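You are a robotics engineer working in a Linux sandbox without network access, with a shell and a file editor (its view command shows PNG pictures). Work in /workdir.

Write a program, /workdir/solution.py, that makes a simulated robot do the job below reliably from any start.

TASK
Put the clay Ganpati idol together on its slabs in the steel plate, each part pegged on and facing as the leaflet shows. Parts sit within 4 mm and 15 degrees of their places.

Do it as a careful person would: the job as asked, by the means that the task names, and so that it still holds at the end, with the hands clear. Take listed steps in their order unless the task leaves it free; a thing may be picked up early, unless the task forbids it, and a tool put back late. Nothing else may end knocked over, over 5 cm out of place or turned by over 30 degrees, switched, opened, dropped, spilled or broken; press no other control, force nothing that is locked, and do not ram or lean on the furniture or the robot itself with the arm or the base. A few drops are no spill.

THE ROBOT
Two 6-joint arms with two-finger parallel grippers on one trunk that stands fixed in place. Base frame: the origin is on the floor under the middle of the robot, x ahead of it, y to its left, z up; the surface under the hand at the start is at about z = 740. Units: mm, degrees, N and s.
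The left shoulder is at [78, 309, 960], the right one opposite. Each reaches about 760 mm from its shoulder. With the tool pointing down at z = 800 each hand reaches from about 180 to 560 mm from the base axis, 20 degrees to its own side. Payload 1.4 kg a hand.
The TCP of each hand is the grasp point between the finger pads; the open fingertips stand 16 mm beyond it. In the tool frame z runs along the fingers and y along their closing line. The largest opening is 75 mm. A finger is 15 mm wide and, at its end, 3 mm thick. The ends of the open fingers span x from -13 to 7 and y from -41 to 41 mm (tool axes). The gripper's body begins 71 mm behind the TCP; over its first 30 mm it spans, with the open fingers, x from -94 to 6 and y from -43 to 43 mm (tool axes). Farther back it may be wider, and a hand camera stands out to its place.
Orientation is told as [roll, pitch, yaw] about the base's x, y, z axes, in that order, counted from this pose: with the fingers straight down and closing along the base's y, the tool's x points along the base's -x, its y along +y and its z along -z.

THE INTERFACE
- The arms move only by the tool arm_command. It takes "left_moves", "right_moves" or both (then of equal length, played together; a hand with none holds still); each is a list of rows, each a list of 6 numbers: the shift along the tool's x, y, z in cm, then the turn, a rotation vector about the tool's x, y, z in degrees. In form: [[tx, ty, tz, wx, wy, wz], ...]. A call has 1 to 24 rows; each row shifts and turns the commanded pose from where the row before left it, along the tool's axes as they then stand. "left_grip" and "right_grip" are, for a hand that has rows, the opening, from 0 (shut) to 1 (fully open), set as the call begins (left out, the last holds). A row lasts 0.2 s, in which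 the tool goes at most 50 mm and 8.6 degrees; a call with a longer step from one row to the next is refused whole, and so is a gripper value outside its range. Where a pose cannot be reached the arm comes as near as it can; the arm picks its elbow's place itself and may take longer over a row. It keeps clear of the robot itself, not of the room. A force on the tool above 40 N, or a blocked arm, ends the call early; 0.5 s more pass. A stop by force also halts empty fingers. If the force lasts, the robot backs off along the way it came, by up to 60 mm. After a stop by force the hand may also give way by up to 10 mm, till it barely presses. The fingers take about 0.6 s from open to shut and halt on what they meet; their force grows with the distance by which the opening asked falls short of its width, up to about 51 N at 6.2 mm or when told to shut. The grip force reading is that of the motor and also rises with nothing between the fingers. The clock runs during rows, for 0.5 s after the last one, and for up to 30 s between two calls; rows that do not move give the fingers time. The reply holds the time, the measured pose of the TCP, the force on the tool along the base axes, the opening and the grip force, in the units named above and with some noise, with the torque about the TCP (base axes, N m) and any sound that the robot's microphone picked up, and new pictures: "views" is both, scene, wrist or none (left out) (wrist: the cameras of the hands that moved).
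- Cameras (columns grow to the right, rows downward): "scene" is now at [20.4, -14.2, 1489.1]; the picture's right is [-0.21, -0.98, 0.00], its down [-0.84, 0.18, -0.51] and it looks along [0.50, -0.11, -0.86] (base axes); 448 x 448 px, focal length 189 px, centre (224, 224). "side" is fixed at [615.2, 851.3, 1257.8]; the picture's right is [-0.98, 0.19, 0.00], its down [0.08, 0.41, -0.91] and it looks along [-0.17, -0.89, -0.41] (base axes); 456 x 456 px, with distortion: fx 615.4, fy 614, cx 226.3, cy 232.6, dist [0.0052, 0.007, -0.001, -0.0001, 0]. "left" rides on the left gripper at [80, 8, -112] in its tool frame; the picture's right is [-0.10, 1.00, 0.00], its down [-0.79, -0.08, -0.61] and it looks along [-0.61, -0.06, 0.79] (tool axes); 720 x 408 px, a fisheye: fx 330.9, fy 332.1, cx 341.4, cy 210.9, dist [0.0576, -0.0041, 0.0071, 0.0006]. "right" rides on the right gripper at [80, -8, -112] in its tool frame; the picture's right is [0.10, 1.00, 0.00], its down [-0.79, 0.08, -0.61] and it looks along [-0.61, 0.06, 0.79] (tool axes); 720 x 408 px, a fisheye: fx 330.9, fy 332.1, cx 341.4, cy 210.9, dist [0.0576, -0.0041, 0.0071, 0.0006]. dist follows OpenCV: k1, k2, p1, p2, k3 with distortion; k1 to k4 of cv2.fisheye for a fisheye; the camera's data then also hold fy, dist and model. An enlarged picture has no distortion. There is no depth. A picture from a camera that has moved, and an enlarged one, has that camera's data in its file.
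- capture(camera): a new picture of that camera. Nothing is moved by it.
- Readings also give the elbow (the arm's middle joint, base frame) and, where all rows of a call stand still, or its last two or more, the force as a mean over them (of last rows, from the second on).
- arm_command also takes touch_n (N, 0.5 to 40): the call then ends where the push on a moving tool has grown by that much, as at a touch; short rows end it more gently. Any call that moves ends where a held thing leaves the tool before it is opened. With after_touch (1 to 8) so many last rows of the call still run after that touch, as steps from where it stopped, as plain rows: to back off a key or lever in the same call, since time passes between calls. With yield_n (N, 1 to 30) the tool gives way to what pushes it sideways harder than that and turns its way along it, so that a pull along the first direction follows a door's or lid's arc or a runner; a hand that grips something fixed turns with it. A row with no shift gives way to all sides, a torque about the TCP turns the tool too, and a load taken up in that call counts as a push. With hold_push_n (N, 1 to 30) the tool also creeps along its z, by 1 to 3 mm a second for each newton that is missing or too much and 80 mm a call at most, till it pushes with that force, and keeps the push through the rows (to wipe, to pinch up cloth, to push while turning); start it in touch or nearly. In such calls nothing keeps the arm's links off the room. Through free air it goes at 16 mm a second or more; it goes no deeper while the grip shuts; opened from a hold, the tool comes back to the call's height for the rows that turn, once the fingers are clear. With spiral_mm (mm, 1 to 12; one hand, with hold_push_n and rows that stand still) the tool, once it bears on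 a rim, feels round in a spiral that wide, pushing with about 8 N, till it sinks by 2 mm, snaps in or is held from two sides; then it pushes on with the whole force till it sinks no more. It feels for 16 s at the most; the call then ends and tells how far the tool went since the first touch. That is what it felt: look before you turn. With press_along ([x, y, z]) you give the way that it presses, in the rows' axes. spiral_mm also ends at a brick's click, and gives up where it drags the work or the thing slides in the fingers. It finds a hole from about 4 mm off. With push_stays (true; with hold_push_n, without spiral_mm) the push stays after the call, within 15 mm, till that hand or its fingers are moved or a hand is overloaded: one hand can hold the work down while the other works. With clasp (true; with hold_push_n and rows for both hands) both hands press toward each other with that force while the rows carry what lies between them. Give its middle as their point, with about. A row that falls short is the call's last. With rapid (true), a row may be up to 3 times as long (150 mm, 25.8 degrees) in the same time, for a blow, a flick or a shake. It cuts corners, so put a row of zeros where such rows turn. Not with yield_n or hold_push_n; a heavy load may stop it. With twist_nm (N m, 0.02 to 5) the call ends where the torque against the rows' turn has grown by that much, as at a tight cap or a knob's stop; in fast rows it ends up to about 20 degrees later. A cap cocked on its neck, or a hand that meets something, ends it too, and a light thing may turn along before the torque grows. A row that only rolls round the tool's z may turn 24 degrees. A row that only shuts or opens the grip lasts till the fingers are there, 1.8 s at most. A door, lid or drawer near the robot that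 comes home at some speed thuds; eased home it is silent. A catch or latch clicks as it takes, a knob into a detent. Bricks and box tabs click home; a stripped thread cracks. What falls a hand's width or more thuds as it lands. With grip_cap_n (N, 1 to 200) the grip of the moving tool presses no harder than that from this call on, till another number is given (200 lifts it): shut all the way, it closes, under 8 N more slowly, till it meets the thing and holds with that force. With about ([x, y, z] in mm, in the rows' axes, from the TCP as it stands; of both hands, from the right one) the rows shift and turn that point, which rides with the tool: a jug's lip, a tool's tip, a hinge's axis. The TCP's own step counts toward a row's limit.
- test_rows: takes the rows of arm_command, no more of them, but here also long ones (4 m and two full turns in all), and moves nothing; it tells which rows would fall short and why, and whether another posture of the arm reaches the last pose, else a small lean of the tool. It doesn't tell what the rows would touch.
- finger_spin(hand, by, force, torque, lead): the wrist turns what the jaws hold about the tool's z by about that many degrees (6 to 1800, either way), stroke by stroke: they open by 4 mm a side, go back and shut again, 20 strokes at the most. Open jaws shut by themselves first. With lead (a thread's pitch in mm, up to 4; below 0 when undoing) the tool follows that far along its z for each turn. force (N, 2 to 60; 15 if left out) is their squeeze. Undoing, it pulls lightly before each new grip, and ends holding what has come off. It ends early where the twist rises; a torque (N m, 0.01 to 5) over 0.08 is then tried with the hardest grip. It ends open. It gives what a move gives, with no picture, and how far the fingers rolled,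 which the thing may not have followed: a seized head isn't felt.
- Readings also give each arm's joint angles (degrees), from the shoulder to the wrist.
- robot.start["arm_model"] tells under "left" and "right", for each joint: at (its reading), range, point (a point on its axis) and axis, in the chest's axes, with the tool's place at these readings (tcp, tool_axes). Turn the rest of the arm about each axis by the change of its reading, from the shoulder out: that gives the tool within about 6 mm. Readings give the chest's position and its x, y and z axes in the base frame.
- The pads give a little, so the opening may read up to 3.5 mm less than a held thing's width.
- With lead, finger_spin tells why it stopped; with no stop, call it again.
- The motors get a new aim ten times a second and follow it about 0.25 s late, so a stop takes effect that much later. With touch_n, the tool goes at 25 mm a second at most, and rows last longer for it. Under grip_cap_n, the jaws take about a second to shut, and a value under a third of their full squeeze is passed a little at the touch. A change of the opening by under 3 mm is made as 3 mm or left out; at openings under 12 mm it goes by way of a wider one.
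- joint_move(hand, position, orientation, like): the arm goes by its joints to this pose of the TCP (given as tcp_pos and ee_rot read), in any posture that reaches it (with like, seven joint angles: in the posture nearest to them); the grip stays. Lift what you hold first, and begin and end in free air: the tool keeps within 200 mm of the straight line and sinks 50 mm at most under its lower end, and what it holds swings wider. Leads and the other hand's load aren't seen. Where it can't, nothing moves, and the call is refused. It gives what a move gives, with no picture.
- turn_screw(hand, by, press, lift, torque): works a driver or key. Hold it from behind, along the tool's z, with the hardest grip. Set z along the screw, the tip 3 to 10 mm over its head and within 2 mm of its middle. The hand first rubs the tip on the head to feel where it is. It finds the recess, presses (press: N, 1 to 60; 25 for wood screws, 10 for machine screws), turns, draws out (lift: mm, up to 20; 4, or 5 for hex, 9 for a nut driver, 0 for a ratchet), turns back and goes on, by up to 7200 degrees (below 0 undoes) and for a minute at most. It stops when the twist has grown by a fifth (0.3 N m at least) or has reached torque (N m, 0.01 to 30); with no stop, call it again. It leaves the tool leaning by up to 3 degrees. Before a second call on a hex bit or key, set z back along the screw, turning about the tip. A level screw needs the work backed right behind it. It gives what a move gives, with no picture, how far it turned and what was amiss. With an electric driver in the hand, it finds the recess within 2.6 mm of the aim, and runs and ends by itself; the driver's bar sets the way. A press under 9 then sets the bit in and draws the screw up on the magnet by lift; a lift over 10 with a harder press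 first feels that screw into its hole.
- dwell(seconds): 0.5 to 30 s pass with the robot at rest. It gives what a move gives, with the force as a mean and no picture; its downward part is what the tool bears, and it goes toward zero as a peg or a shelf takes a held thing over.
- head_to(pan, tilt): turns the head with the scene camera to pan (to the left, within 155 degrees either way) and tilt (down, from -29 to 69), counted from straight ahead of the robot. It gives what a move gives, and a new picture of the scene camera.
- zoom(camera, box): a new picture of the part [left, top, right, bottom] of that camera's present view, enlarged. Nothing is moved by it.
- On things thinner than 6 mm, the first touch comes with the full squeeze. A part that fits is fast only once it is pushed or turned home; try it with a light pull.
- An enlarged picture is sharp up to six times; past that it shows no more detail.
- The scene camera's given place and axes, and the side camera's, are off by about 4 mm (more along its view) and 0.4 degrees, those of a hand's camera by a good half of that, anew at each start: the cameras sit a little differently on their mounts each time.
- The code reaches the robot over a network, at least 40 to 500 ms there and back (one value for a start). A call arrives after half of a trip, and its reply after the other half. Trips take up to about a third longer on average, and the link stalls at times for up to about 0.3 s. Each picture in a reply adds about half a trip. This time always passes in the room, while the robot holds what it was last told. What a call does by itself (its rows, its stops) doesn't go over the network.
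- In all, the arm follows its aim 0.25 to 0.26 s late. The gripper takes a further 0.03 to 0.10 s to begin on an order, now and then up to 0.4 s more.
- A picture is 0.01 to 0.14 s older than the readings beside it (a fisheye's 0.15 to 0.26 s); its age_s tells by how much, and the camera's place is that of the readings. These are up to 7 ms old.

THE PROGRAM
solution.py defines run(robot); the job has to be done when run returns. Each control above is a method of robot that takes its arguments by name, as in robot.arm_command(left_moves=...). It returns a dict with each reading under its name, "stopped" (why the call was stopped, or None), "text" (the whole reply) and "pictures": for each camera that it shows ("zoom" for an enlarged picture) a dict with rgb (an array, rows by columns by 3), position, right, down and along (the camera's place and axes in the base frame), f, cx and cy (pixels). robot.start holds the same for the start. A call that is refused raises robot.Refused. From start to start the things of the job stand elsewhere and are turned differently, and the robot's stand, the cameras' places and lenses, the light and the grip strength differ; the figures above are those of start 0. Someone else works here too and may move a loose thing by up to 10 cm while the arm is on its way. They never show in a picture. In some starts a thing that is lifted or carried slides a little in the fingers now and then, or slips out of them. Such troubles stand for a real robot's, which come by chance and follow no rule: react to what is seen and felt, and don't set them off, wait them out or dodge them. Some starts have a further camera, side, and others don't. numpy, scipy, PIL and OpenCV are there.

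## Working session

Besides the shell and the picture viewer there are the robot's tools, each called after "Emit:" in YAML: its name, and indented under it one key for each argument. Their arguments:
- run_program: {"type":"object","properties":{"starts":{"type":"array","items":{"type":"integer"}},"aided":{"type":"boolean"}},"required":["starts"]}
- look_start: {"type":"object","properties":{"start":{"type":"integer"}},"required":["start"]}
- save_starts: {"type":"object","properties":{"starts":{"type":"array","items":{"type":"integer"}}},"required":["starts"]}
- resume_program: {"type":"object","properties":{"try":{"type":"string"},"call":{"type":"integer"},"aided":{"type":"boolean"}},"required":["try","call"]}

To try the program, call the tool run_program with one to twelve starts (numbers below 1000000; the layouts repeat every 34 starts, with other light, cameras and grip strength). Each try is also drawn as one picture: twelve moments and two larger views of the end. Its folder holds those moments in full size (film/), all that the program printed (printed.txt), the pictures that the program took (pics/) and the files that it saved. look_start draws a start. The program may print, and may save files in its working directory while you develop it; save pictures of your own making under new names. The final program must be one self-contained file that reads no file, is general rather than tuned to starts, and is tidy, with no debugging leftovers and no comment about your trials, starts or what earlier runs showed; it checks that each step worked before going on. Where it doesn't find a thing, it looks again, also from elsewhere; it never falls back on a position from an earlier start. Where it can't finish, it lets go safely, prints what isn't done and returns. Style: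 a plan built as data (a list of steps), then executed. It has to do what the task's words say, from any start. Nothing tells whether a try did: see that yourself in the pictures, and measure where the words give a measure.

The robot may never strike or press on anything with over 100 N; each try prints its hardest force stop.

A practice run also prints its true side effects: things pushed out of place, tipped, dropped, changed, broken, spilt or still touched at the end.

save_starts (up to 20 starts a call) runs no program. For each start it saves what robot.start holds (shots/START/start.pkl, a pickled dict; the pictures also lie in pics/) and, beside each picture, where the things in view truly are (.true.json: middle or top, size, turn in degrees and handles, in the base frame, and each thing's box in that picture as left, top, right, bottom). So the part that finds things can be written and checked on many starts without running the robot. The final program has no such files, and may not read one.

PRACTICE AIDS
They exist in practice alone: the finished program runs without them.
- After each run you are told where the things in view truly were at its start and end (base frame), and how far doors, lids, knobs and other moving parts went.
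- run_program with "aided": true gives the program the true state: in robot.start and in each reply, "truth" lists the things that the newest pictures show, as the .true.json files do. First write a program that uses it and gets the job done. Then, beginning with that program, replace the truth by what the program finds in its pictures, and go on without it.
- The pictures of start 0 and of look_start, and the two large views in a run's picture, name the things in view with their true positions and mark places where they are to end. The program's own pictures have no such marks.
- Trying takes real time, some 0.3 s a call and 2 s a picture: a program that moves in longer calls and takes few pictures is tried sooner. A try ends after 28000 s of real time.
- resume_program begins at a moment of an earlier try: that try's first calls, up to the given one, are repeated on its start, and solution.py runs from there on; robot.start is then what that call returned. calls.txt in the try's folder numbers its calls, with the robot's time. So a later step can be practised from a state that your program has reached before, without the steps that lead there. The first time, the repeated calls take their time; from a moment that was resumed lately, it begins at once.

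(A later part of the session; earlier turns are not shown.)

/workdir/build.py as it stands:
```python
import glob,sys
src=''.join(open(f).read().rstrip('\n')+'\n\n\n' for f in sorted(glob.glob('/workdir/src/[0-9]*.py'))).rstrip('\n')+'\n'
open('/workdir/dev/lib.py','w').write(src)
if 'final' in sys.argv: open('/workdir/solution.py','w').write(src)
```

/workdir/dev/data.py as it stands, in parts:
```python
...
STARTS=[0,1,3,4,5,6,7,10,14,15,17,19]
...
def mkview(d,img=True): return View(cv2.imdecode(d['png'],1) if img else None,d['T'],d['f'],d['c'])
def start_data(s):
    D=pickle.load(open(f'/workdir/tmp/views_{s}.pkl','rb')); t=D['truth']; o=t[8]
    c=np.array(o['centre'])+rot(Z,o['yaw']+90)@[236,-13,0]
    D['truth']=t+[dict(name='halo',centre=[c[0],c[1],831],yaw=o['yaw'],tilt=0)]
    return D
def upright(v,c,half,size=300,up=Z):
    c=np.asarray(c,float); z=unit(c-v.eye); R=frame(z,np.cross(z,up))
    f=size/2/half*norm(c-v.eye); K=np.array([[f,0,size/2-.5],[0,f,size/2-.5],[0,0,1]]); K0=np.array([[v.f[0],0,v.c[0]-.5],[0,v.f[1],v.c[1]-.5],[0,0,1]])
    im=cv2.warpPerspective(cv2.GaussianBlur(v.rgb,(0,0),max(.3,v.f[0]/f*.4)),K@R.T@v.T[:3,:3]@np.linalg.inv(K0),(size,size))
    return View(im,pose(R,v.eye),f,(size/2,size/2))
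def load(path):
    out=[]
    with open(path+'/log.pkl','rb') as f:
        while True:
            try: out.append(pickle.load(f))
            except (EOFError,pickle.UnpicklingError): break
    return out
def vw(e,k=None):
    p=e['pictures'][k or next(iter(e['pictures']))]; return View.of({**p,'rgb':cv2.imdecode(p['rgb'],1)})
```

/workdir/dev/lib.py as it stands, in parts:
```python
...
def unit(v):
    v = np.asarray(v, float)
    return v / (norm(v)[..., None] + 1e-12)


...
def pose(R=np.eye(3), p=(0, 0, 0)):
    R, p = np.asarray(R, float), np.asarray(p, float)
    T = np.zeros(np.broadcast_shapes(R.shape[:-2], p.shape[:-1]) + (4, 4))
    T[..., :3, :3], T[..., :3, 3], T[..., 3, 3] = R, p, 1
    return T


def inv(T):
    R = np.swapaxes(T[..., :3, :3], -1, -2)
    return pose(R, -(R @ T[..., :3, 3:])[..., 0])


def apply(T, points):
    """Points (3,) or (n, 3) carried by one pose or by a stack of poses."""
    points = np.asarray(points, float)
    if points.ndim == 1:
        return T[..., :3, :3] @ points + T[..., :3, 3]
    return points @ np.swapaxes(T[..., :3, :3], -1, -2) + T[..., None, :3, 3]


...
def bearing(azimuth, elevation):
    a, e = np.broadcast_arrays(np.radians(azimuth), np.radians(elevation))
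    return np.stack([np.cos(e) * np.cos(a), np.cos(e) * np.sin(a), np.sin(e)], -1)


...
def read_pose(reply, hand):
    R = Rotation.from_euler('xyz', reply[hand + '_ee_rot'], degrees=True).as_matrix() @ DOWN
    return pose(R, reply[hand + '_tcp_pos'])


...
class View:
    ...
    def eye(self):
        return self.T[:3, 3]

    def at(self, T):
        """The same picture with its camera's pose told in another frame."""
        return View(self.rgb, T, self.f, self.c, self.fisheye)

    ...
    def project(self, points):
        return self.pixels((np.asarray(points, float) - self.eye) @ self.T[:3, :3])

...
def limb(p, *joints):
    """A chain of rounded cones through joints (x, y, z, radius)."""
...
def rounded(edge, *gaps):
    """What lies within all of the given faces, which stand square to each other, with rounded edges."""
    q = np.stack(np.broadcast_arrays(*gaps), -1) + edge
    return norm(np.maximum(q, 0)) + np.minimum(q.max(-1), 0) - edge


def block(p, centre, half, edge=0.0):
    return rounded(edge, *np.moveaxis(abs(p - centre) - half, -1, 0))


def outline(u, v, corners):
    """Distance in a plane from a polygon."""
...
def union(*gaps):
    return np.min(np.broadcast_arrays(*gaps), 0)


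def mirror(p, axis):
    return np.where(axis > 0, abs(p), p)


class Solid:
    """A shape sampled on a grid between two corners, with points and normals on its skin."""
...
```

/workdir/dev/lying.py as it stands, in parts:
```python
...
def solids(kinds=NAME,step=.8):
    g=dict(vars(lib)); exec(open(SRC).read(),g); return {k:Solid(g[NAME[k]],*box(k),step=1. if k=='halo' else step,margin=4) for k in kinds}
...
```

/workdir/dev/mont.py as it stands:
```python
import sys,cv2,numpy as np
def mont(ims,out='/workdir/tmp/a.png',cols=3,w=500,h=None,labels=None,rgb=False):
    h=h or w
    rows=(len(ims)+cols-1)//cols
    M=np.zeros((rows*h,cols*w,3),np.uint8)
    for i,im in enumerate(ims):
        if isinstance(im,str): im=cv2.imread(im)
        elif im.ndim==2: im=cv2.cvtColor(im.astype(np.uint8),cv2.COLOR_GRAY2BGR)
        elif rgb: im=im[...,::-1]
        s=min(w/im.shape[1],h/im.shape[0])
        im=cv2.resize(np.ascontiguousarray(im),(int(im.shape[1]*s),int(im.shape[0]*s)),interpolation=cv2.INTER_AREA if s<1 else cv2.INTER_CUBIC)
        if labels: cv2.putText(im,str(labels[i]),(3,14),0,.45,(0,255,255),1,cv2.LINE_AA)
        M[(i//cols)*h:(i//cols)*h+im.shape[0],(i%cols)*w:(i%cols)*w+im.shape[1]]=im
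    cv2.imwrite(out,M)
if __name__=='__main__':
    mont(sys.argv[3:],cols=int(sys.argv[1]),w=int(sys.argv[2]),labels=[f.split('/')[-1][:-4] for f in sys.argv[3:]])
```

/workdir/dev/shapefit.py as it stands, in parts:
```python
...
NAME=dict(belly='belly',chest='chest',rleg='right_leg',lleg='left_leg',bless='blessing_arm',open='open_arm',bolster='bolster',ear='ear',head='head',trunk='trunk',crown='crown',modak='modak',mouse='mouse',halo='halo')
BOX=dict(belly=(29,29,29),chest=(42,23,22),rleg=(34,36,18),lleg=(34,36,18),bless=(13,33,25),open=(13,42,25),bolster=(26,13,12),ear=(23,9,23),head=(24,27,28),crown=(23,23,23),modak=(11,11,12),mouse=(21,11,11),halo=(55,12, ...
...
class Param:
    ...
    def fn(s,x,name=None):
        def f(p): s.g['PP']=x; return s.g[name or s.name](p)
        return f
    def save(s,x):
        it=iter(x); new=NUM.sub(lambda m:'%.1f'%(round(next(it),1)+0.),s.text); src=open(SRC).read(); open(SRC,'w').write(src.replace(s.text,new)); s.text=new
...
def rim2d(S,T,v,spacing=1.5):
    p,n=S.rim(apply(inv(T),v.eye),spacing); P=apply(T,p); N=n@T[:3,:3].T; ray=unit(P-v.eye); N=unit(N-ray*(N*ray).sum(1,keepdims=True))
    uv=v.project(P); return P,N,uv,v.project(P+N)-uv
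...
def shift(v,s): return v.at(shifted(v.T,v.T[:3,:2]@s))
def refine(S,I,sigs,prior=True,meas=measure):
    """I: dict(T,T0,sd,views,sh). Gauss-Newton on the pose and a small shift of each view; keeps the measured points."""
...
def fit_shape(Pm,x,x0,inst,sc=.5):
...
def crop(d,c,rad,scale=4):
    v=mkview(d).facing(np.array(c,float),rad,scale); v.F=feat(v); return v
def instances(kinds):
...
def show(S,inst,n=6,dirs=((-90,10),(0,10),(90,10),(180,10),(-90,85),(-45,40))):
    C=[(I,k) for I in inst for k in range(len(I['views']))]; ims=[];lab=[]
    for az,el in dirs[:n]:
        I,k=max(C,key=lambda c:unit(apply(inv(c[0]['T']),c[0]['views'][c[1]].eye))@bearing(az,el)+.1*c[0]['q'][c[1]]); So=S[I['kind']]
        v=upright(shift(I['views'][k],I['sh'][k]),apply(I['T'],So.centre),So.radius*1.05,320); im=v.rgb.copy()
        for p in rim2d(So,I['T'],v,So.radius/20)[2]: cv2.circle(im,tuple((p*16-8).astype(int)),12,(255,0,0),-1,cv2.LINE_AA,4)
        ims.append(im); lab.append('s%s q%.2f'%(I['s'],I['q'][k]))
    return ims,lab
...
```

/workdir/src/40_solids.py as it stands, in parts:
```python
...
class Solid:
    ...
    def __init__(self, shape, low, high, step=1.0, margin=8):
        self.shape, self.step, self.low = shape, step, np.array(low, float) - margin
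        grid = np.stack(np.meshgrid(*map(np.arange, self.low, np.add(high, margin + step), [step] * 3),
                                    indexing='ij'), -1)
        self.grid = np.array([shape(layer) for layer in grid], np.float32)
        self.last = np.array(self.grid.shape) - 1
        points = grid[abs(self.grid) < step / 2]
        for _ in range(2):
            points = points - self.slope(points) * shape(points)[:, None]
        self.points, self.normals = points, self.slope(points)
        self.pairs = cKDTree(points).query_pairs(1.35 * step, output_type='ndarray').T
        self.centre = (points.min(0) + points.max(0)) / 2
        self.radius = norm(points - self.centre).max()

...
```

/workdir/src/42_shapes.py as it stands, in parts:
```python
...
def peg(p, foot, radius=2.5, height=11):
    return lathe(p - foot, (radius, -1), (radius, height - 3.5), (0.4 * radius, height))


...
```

View /workdir/tmp/a.png

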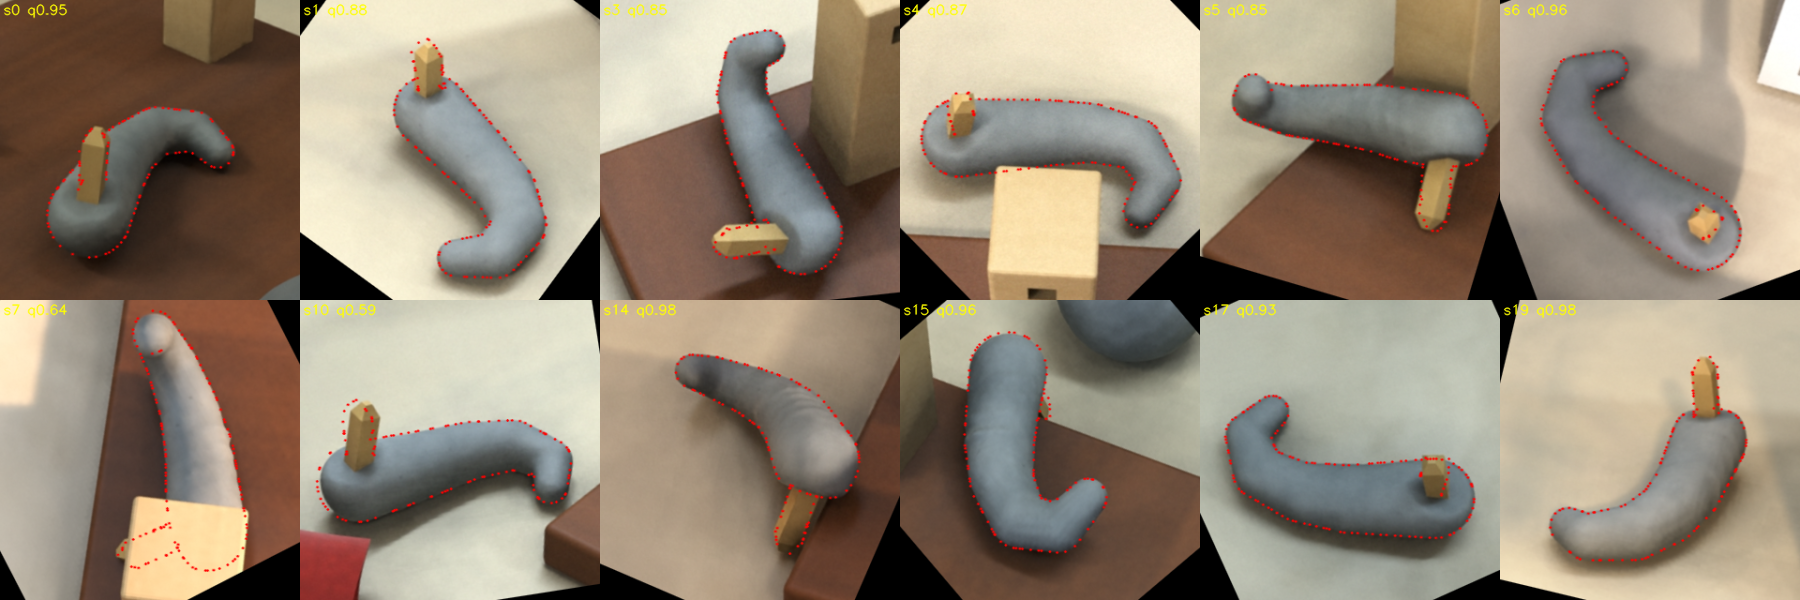

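```bash
cd /workdir && grep -A6 "def trunk" src/42_shapes.py; cat > tmp/t8.py <<'EOF'
import sys; sys.path.insert(0,'/workdir/dev')
from data import *
ims=[];lab=[]
C=[(d,start_data(s)['B'],s) for s in (1,4,5,10,15,17) for d in start_data(s)['views'] if d['idx'] is None and d['h']!='scene']
for az,el,half in ((-90,10,120),(0,10,120),(-90,88,125),(180,10,120),(-60,30,165),(90,20,165)):
    d,B,s=max(C,key=lambda c:unit(apply(inv(c[1]),c[0]['T'][:3,3]))@bearing(az,el)); v=upright(mkview(d),apply(B,(0,-10,20)),half,620,Z if el<80 else B[:3,1]); im=v.rgb.copy()
    for z,col in((27,(255,0,0)),):
      for a in range(-100,101,20):
        for b in range(-100,101,20): cv2.circle(im,tuple(v.project(apply(B,(a,b,z))).astype(int)),2,col if a*b else (255,255,0),-1)
    for a in range(0,360,10): cv2.circle(im,tuple(v.project(apply(B,bearing(a,0)*150+[-0,-3,20])).astype(int)),2,(0,255,0),-1)
    ims.append(im); lab.append(str(unit(apply(inv(B),v.eye))))
mont(ims,'/workdir/tmp/b.png',cols=3,w=620,labels=lab,rgb=True)
EOF
python tmp/t8.py
```

```text
def trunk(p):
    nose = limb(p, (0, -7.4, 1.8, 9.7), (-0.1, -12.0, -19.0, 8.3), (1.2, -13.2, -30.9, 7.4), (5.8, -13.7, -41.6, 6.4),
                (15.8, -14.2, -45.6, 5.3), (23.1, -14.8, -39.8, 4.2))
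    side = np.maximum(abs(p[..., 0]), abs(p[..., 2]))
    square_peg = outline(side, p[..., 1], [(-9, -2), (2.6, -2), (2.7, 12.4), (1, 15.9), (-9, 16.4)])
    return union(trim(2, nose, p[..., 1]), square_peg)
```

View /workdir/tmp/b.png

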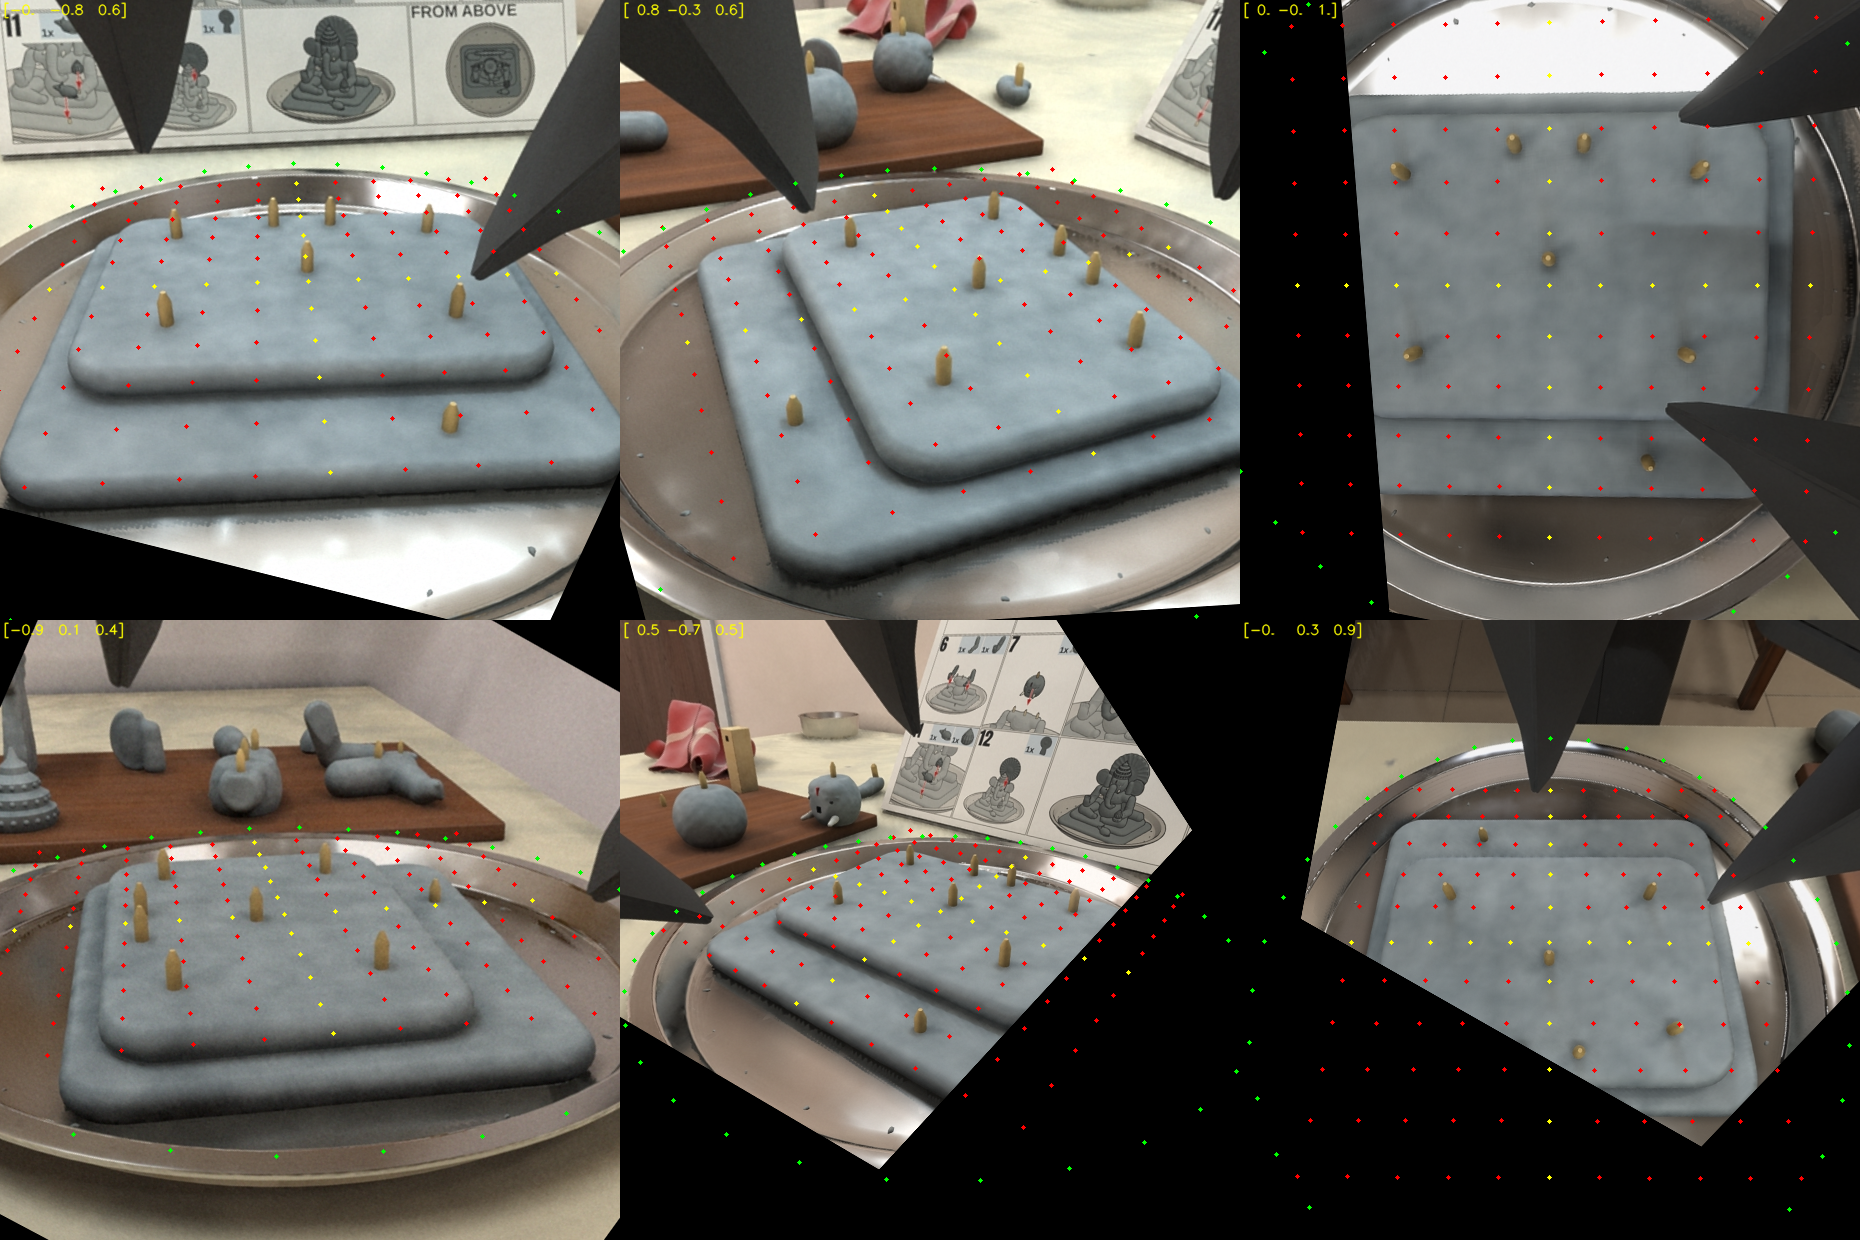

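```bash
cd /workdir && cat >> src/42_shapes.py <<'EOF'


def slabs(p):
    """The two slabs with their pegs; z counts from the table."""
    half = mirror(p, X)
    x, y, z = np.moveaxis(half, -1, 0)
    upper = rounded(6, rounded(18, x - 86.0, abs(y - 6.5) - 61.0), abs(z - 19) - 8)
    lower = rounded(5, rounded(14, x - 99.0, abs(y + 5.0) - 84.0), abs(z - 7.0) - 7.0)
    return union(upper, lower, peg(half, (56.3, 43.0, 27.5)), peg(half, (13.0, 53.0, 27.5)), peg(half, (0, 9.7, 27.5)),
                 peg(half, (52.2, -26.4, 27.5)), peg(p, (40.3, -72.6, 14.0)))


# ======================================================================== the gripper's shapes, in the tool's axes

def finger(p):
    """A finger whose pad lies at y = 0."""
    x, y, z = np.moveaxis(p, -1, 0)
    side = outline(x, z, [(7.0, 16.0), (-4.0, 16.0), (-47.0, -29.0), (-66.0, -44.0), (-85, -50), (-94, -53), (-94, -62),
                          (7.0, -62)])
    back = outline(y, z, [(0, 16), (3.0, 16), (6.5, -8), (20.0, -52), (20.0, -62), (0, -62)])
    return rounded(0.3, side, back)


def wrist(p):
    """The gripper's body with its camera."""
    motor = rounded(3, np.hypot(p[..., 0] + 44, p[..., 1]) - 29, abs(p[..., 2] + 135) - 52)
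    return union(block(p, (-44, 0, -74), (50, 44, 12), 2), motor, block(p, (-80, 0, -97), (12, 20, 12), 2),
                 limb(p, (-20, 0, -123, 5), (88, 0, -123, 5)), block(p, (88, 0, -122), (17, 22, 17), 5))
EOF
python build.py; cat > tmp/t9.py <<'EOF'
import sys; sys.path.insert(0,'/workdir/dev')
from shapefit import *
import shapefit
NAME['slabs']='slabs'; shapefit.BOX['slabs']=(102,92,40)
inst=[]
for s in STARTS[:8]:
    D=start_data(s); V=[crop(d,apply(D['B'],(0,-5,20)),125,2.6) for d in D['views'] if d['idx'] is None and d['h']!='scene'][::2]
    inst.append(dict(s=s,kind='slabs',T=D['B'],T0=D['B'],sd=[.05,.05,.1,.2,.2,.2],views=V,sh=np.zeros((len(V),2)),vs=.6))
Pm=Param('slabs'); x=Pm.x.copy()
for it in range(7):
    S={'slabs':Solid(Pm.fn(x),(-102,-92,0),(102,84,40),1.,4)}
    for I in inst: refine(S['slabs'],I,(3,) if it<3 else (1.5,))
    x,r=fit_shape(Pm,x,Pm.x,inst,1 if it<3 else .5)
print(r); Pm.save(x); print(Pm.text)
ims,lab=show(S,inst,3,[(-90,10),(0,10),(-90,80)]); ims=[cv2.resize(i,(480,480)) for i in ims]
F=Solid(finger,(-95,0,-63),(8,21,17),.8)
for run in ('runs/011_start2','runs/011_start5'):
  L=load(run)
  for a,b in list(zip(L,L[1:])):
    if b['_name']=='mark' and b['_tag'][0]=='fingers' and (b['h']=='right')==(run[-1]=='2') and (b['gap']>10 or run[-1]=='2'):
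        h=b['h']; v=vw(a); v=v.at(inv(read_pose(L[0],h))@vw(L[0],h).T); im=(np.clip(v.rgb*1.5,0,255)).astype(np.uint8)
        for sg in(1,-1):
            for p in rim2d(F,pose(np.diag([1,sg,1]),(0,sg*b['gap']/2,0)),v,1.5)[2]: cv2.circle(im,tuple(p.astype(int)),2,(255,0,0),-1)
        ims.append(im); lab.append(h)
mont(ims,cols=4,w=480,labels=lab,rgb=True)
import re
for run in ('runs/011_start2','runs/011_start5','runs/011_start9','runs/011_start13'):
    for e in load(run):
        if 'out of reach' in e.get('text',''): print([l for l in e['text'].split('\n') if 'out of reach' in l][0][:330]); break
EOF
python tmp/t9.py
```

```text
(np.float64(0.24169815858254728), np.float64(0.7497715643034433))
def slabs(p):
    """The two slabs with their pegs; z counts from the table."""
    half = mirror(p, X)
    x, y, z = np.moveaxis(half, -1, 0)
    upper = rounded(6, rounded(18, x - 85.2, abs(y - 7.2) - 60.3), abs(z - 19) - 8)
    lower = rounded(5, rounded(14, x - 99.8, abs(y + 5.2) - 84.7), abs(z - 8.4) - 5.9)
    return union(upper, lower, peg(half, (56.3, 43.2, 28.0)), peg(half, (13.1, 53.2, 28.0)), peg(half, (0, 10.1, 28.0)),
                 peg(half, (52.3, -26.1, 28.0)), peg(p, (40.3, -72.4, 13.2)))

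left hand out of reach, approached as far as the arm can: row 8 (row 8: the arm would meet the robot's body; short by 7.0 mm and 5.0 degrees)
left hand out of reach, approached as far as the arm can: row 18 (row 18: the arm would meet the robot's body; short by 18.0 mm and 3.0 degrees)
right hand out of reach, approached as far as the arm can: row 10 (row 10: the arm would meet the robot's body; short by 15.0 mm and 4.0 degrees)
```

View /workdir/tmp/a.png

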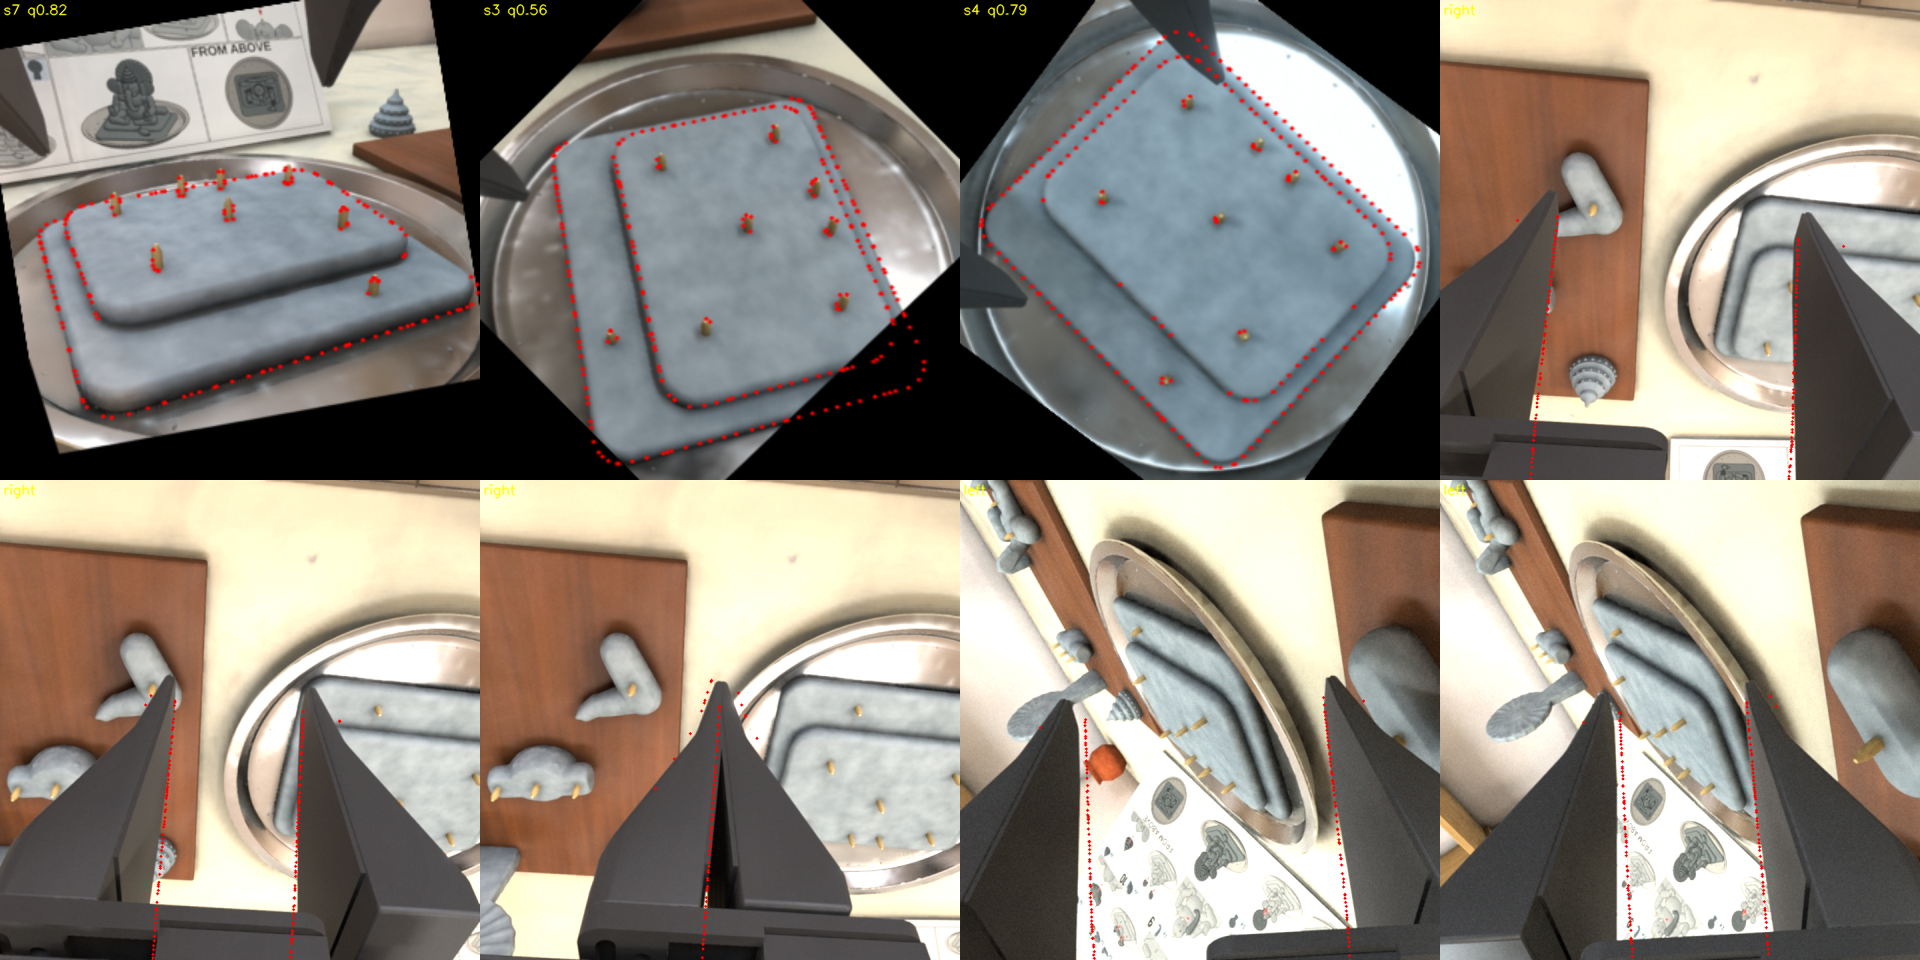

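```bash
cd /workdir && sed -i 's|points = grid\[abs(self.grid) < step / 2\]|points = grid[abs(self.grid) < 0.52 * step]|' src/40_solids.py && python build.py && cat > tmp/t9.py <<'EOF'
import sys; sys.path.insert(0,'/workdir/dev')
from shapefit import *
ims=[];lab=[]
F=Solid(finger,(-95,0,-63),(8,21,17),.8); W=Solid(wrist,(-96,-45,-190),(106,45,-60),2)
def draw(v,T,gap,w=False):
    im=(np.clip(v.rgb*1.8,0,255)).astype(np.uint8)
    for sg in(1,-1):
        for p in rim2d(F,T@pose(np.diag([1,sg,1]),(0,sg*gap/2,0)),v,2)[2]: cv2.circle(im,tuple(p.astype(int)),2,(255,0,0),-1)
    if w:
        for p in rim2d(W,T,v,3)[2]: cv2.circle(im,tuple(p.astype(int)),2,(0,255,0),-1)
    return im
L=load('runs/011_start2')
for a,b in list(zip(L,L[1:])):
    if b['_name']=='mark' and b['_tag'][0]=='fingers' and b['h']=='right':
        h=b['h']; v=vw(a); v=v.at(inv(read_pose(L[0],h))@vw(L[0],h).T); ims.append(draw(v,np.eye(4),b['gap']))
C=[]
for run in('runs/010_start13','runs/010_start5','runs/010_start9'):
  L=load(run)
  for a,b in zip(L,L[1:]):
    if b['_name']=='mark' and b['_tag']=='gripper': C.append((a,b))
print(len(C),C[0][1].keys())
for w in((1,0,0),(0,1,0),(-1,0,0),(0,-1,0),(0,0,1)):
    a,b=max(C,key=lambda c:unit(apply(inv(c[1]['tool']),c[1]['T'][:3,3])-[-20,0,-50])@w); ims.append(draw(vw(a).at(b['T']),b['tool'],b.get('gap',30),True))
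mont(ims,cols=4,w=480,rgb=True)
EOF
python tmp/t9.py
```

```text
28 dict_keys(['_name', '_tag', '_n', 'pictures', 'T', 'tool', 'gap'])
```

View /workdir/tmp/a.png

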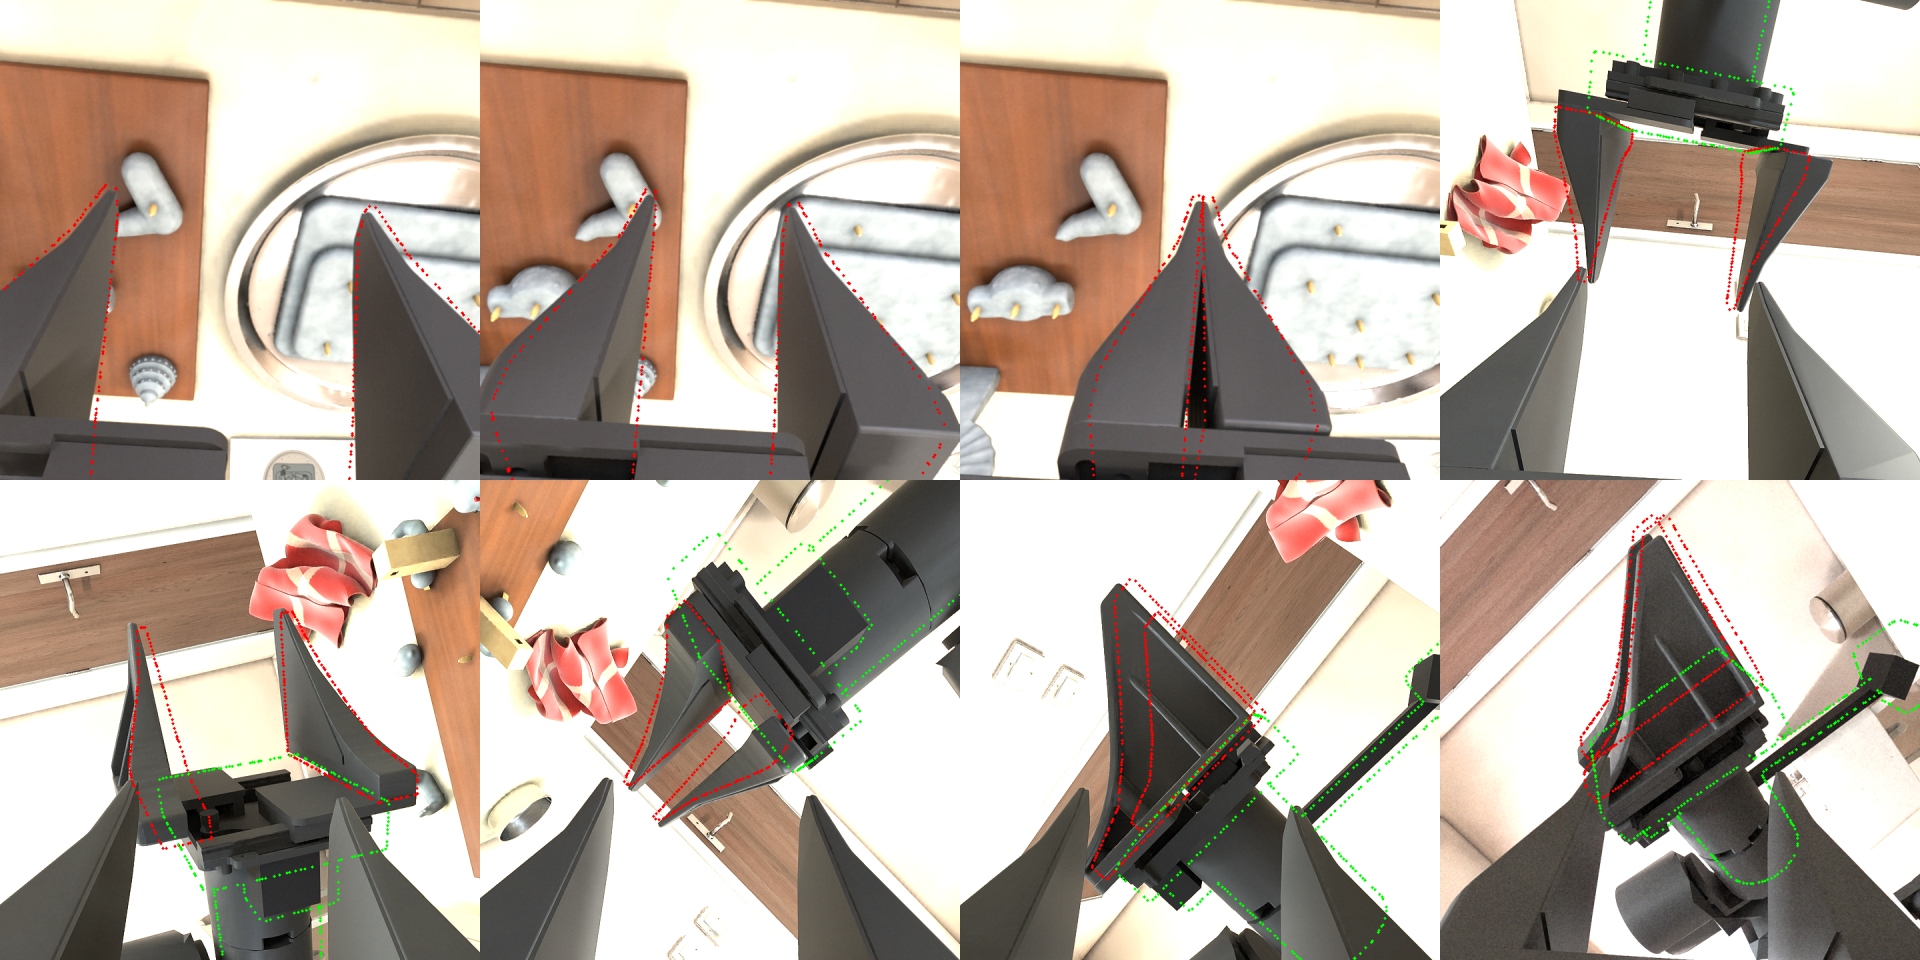

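```bash
cd /workdir && sed -i 's/(20.0, -52), (20.0, -62)/(22.0, -52), (22.0, -62)/' src/42_shapes.py && cat > tmp/t10.py <<'EOF'
import sys; sys.path.insert(0,'/workdir/dev')
from lying import *
S=solids(['head'])['head']; inst=instances(['head']); out=[];red=[]
for I in inst:
    refine(S,I,(3,3,2,2,1.2,1.2))
    for k,v in enumerate(I['views']):
        v=shift(v,I['sh'][k]); v=v.at(inv(I['T'])@v.T)
        if unit(v.eye)[1]>-.6 or I['q'][k]<.8: continue
        x,z=np.meshgrid(np.arange(-10,10,.1),np.arange(14,-22,-.1)); uv=(v.project(np.dstack([x,x*0-20.6,z]))-.5).astype(np.float32); im=cv2.remap(v.rgb,uv[...,0],uv[...,1],cv2.INTER_LINEAR)
        out.append((im,'%d %s'%(I['s'],unit(v.eye))))
for im,_ in out:
    for z in(-15,-10,-5,0,5): cv2.circle(im,(100,int((14-z)*10)),2,(0,255,0),-1)
    for x in(-5,5): cv2.circle(im,(100+x*10,240),2,(0,255,0),-1)
mont([o[0] for o in out[:8]],cols=8,w=200,h=360,labels=[o[1] for o in out],rgb=True)
EOF
python build.py; python tmp/t10.py
```

```text
(no output)
```

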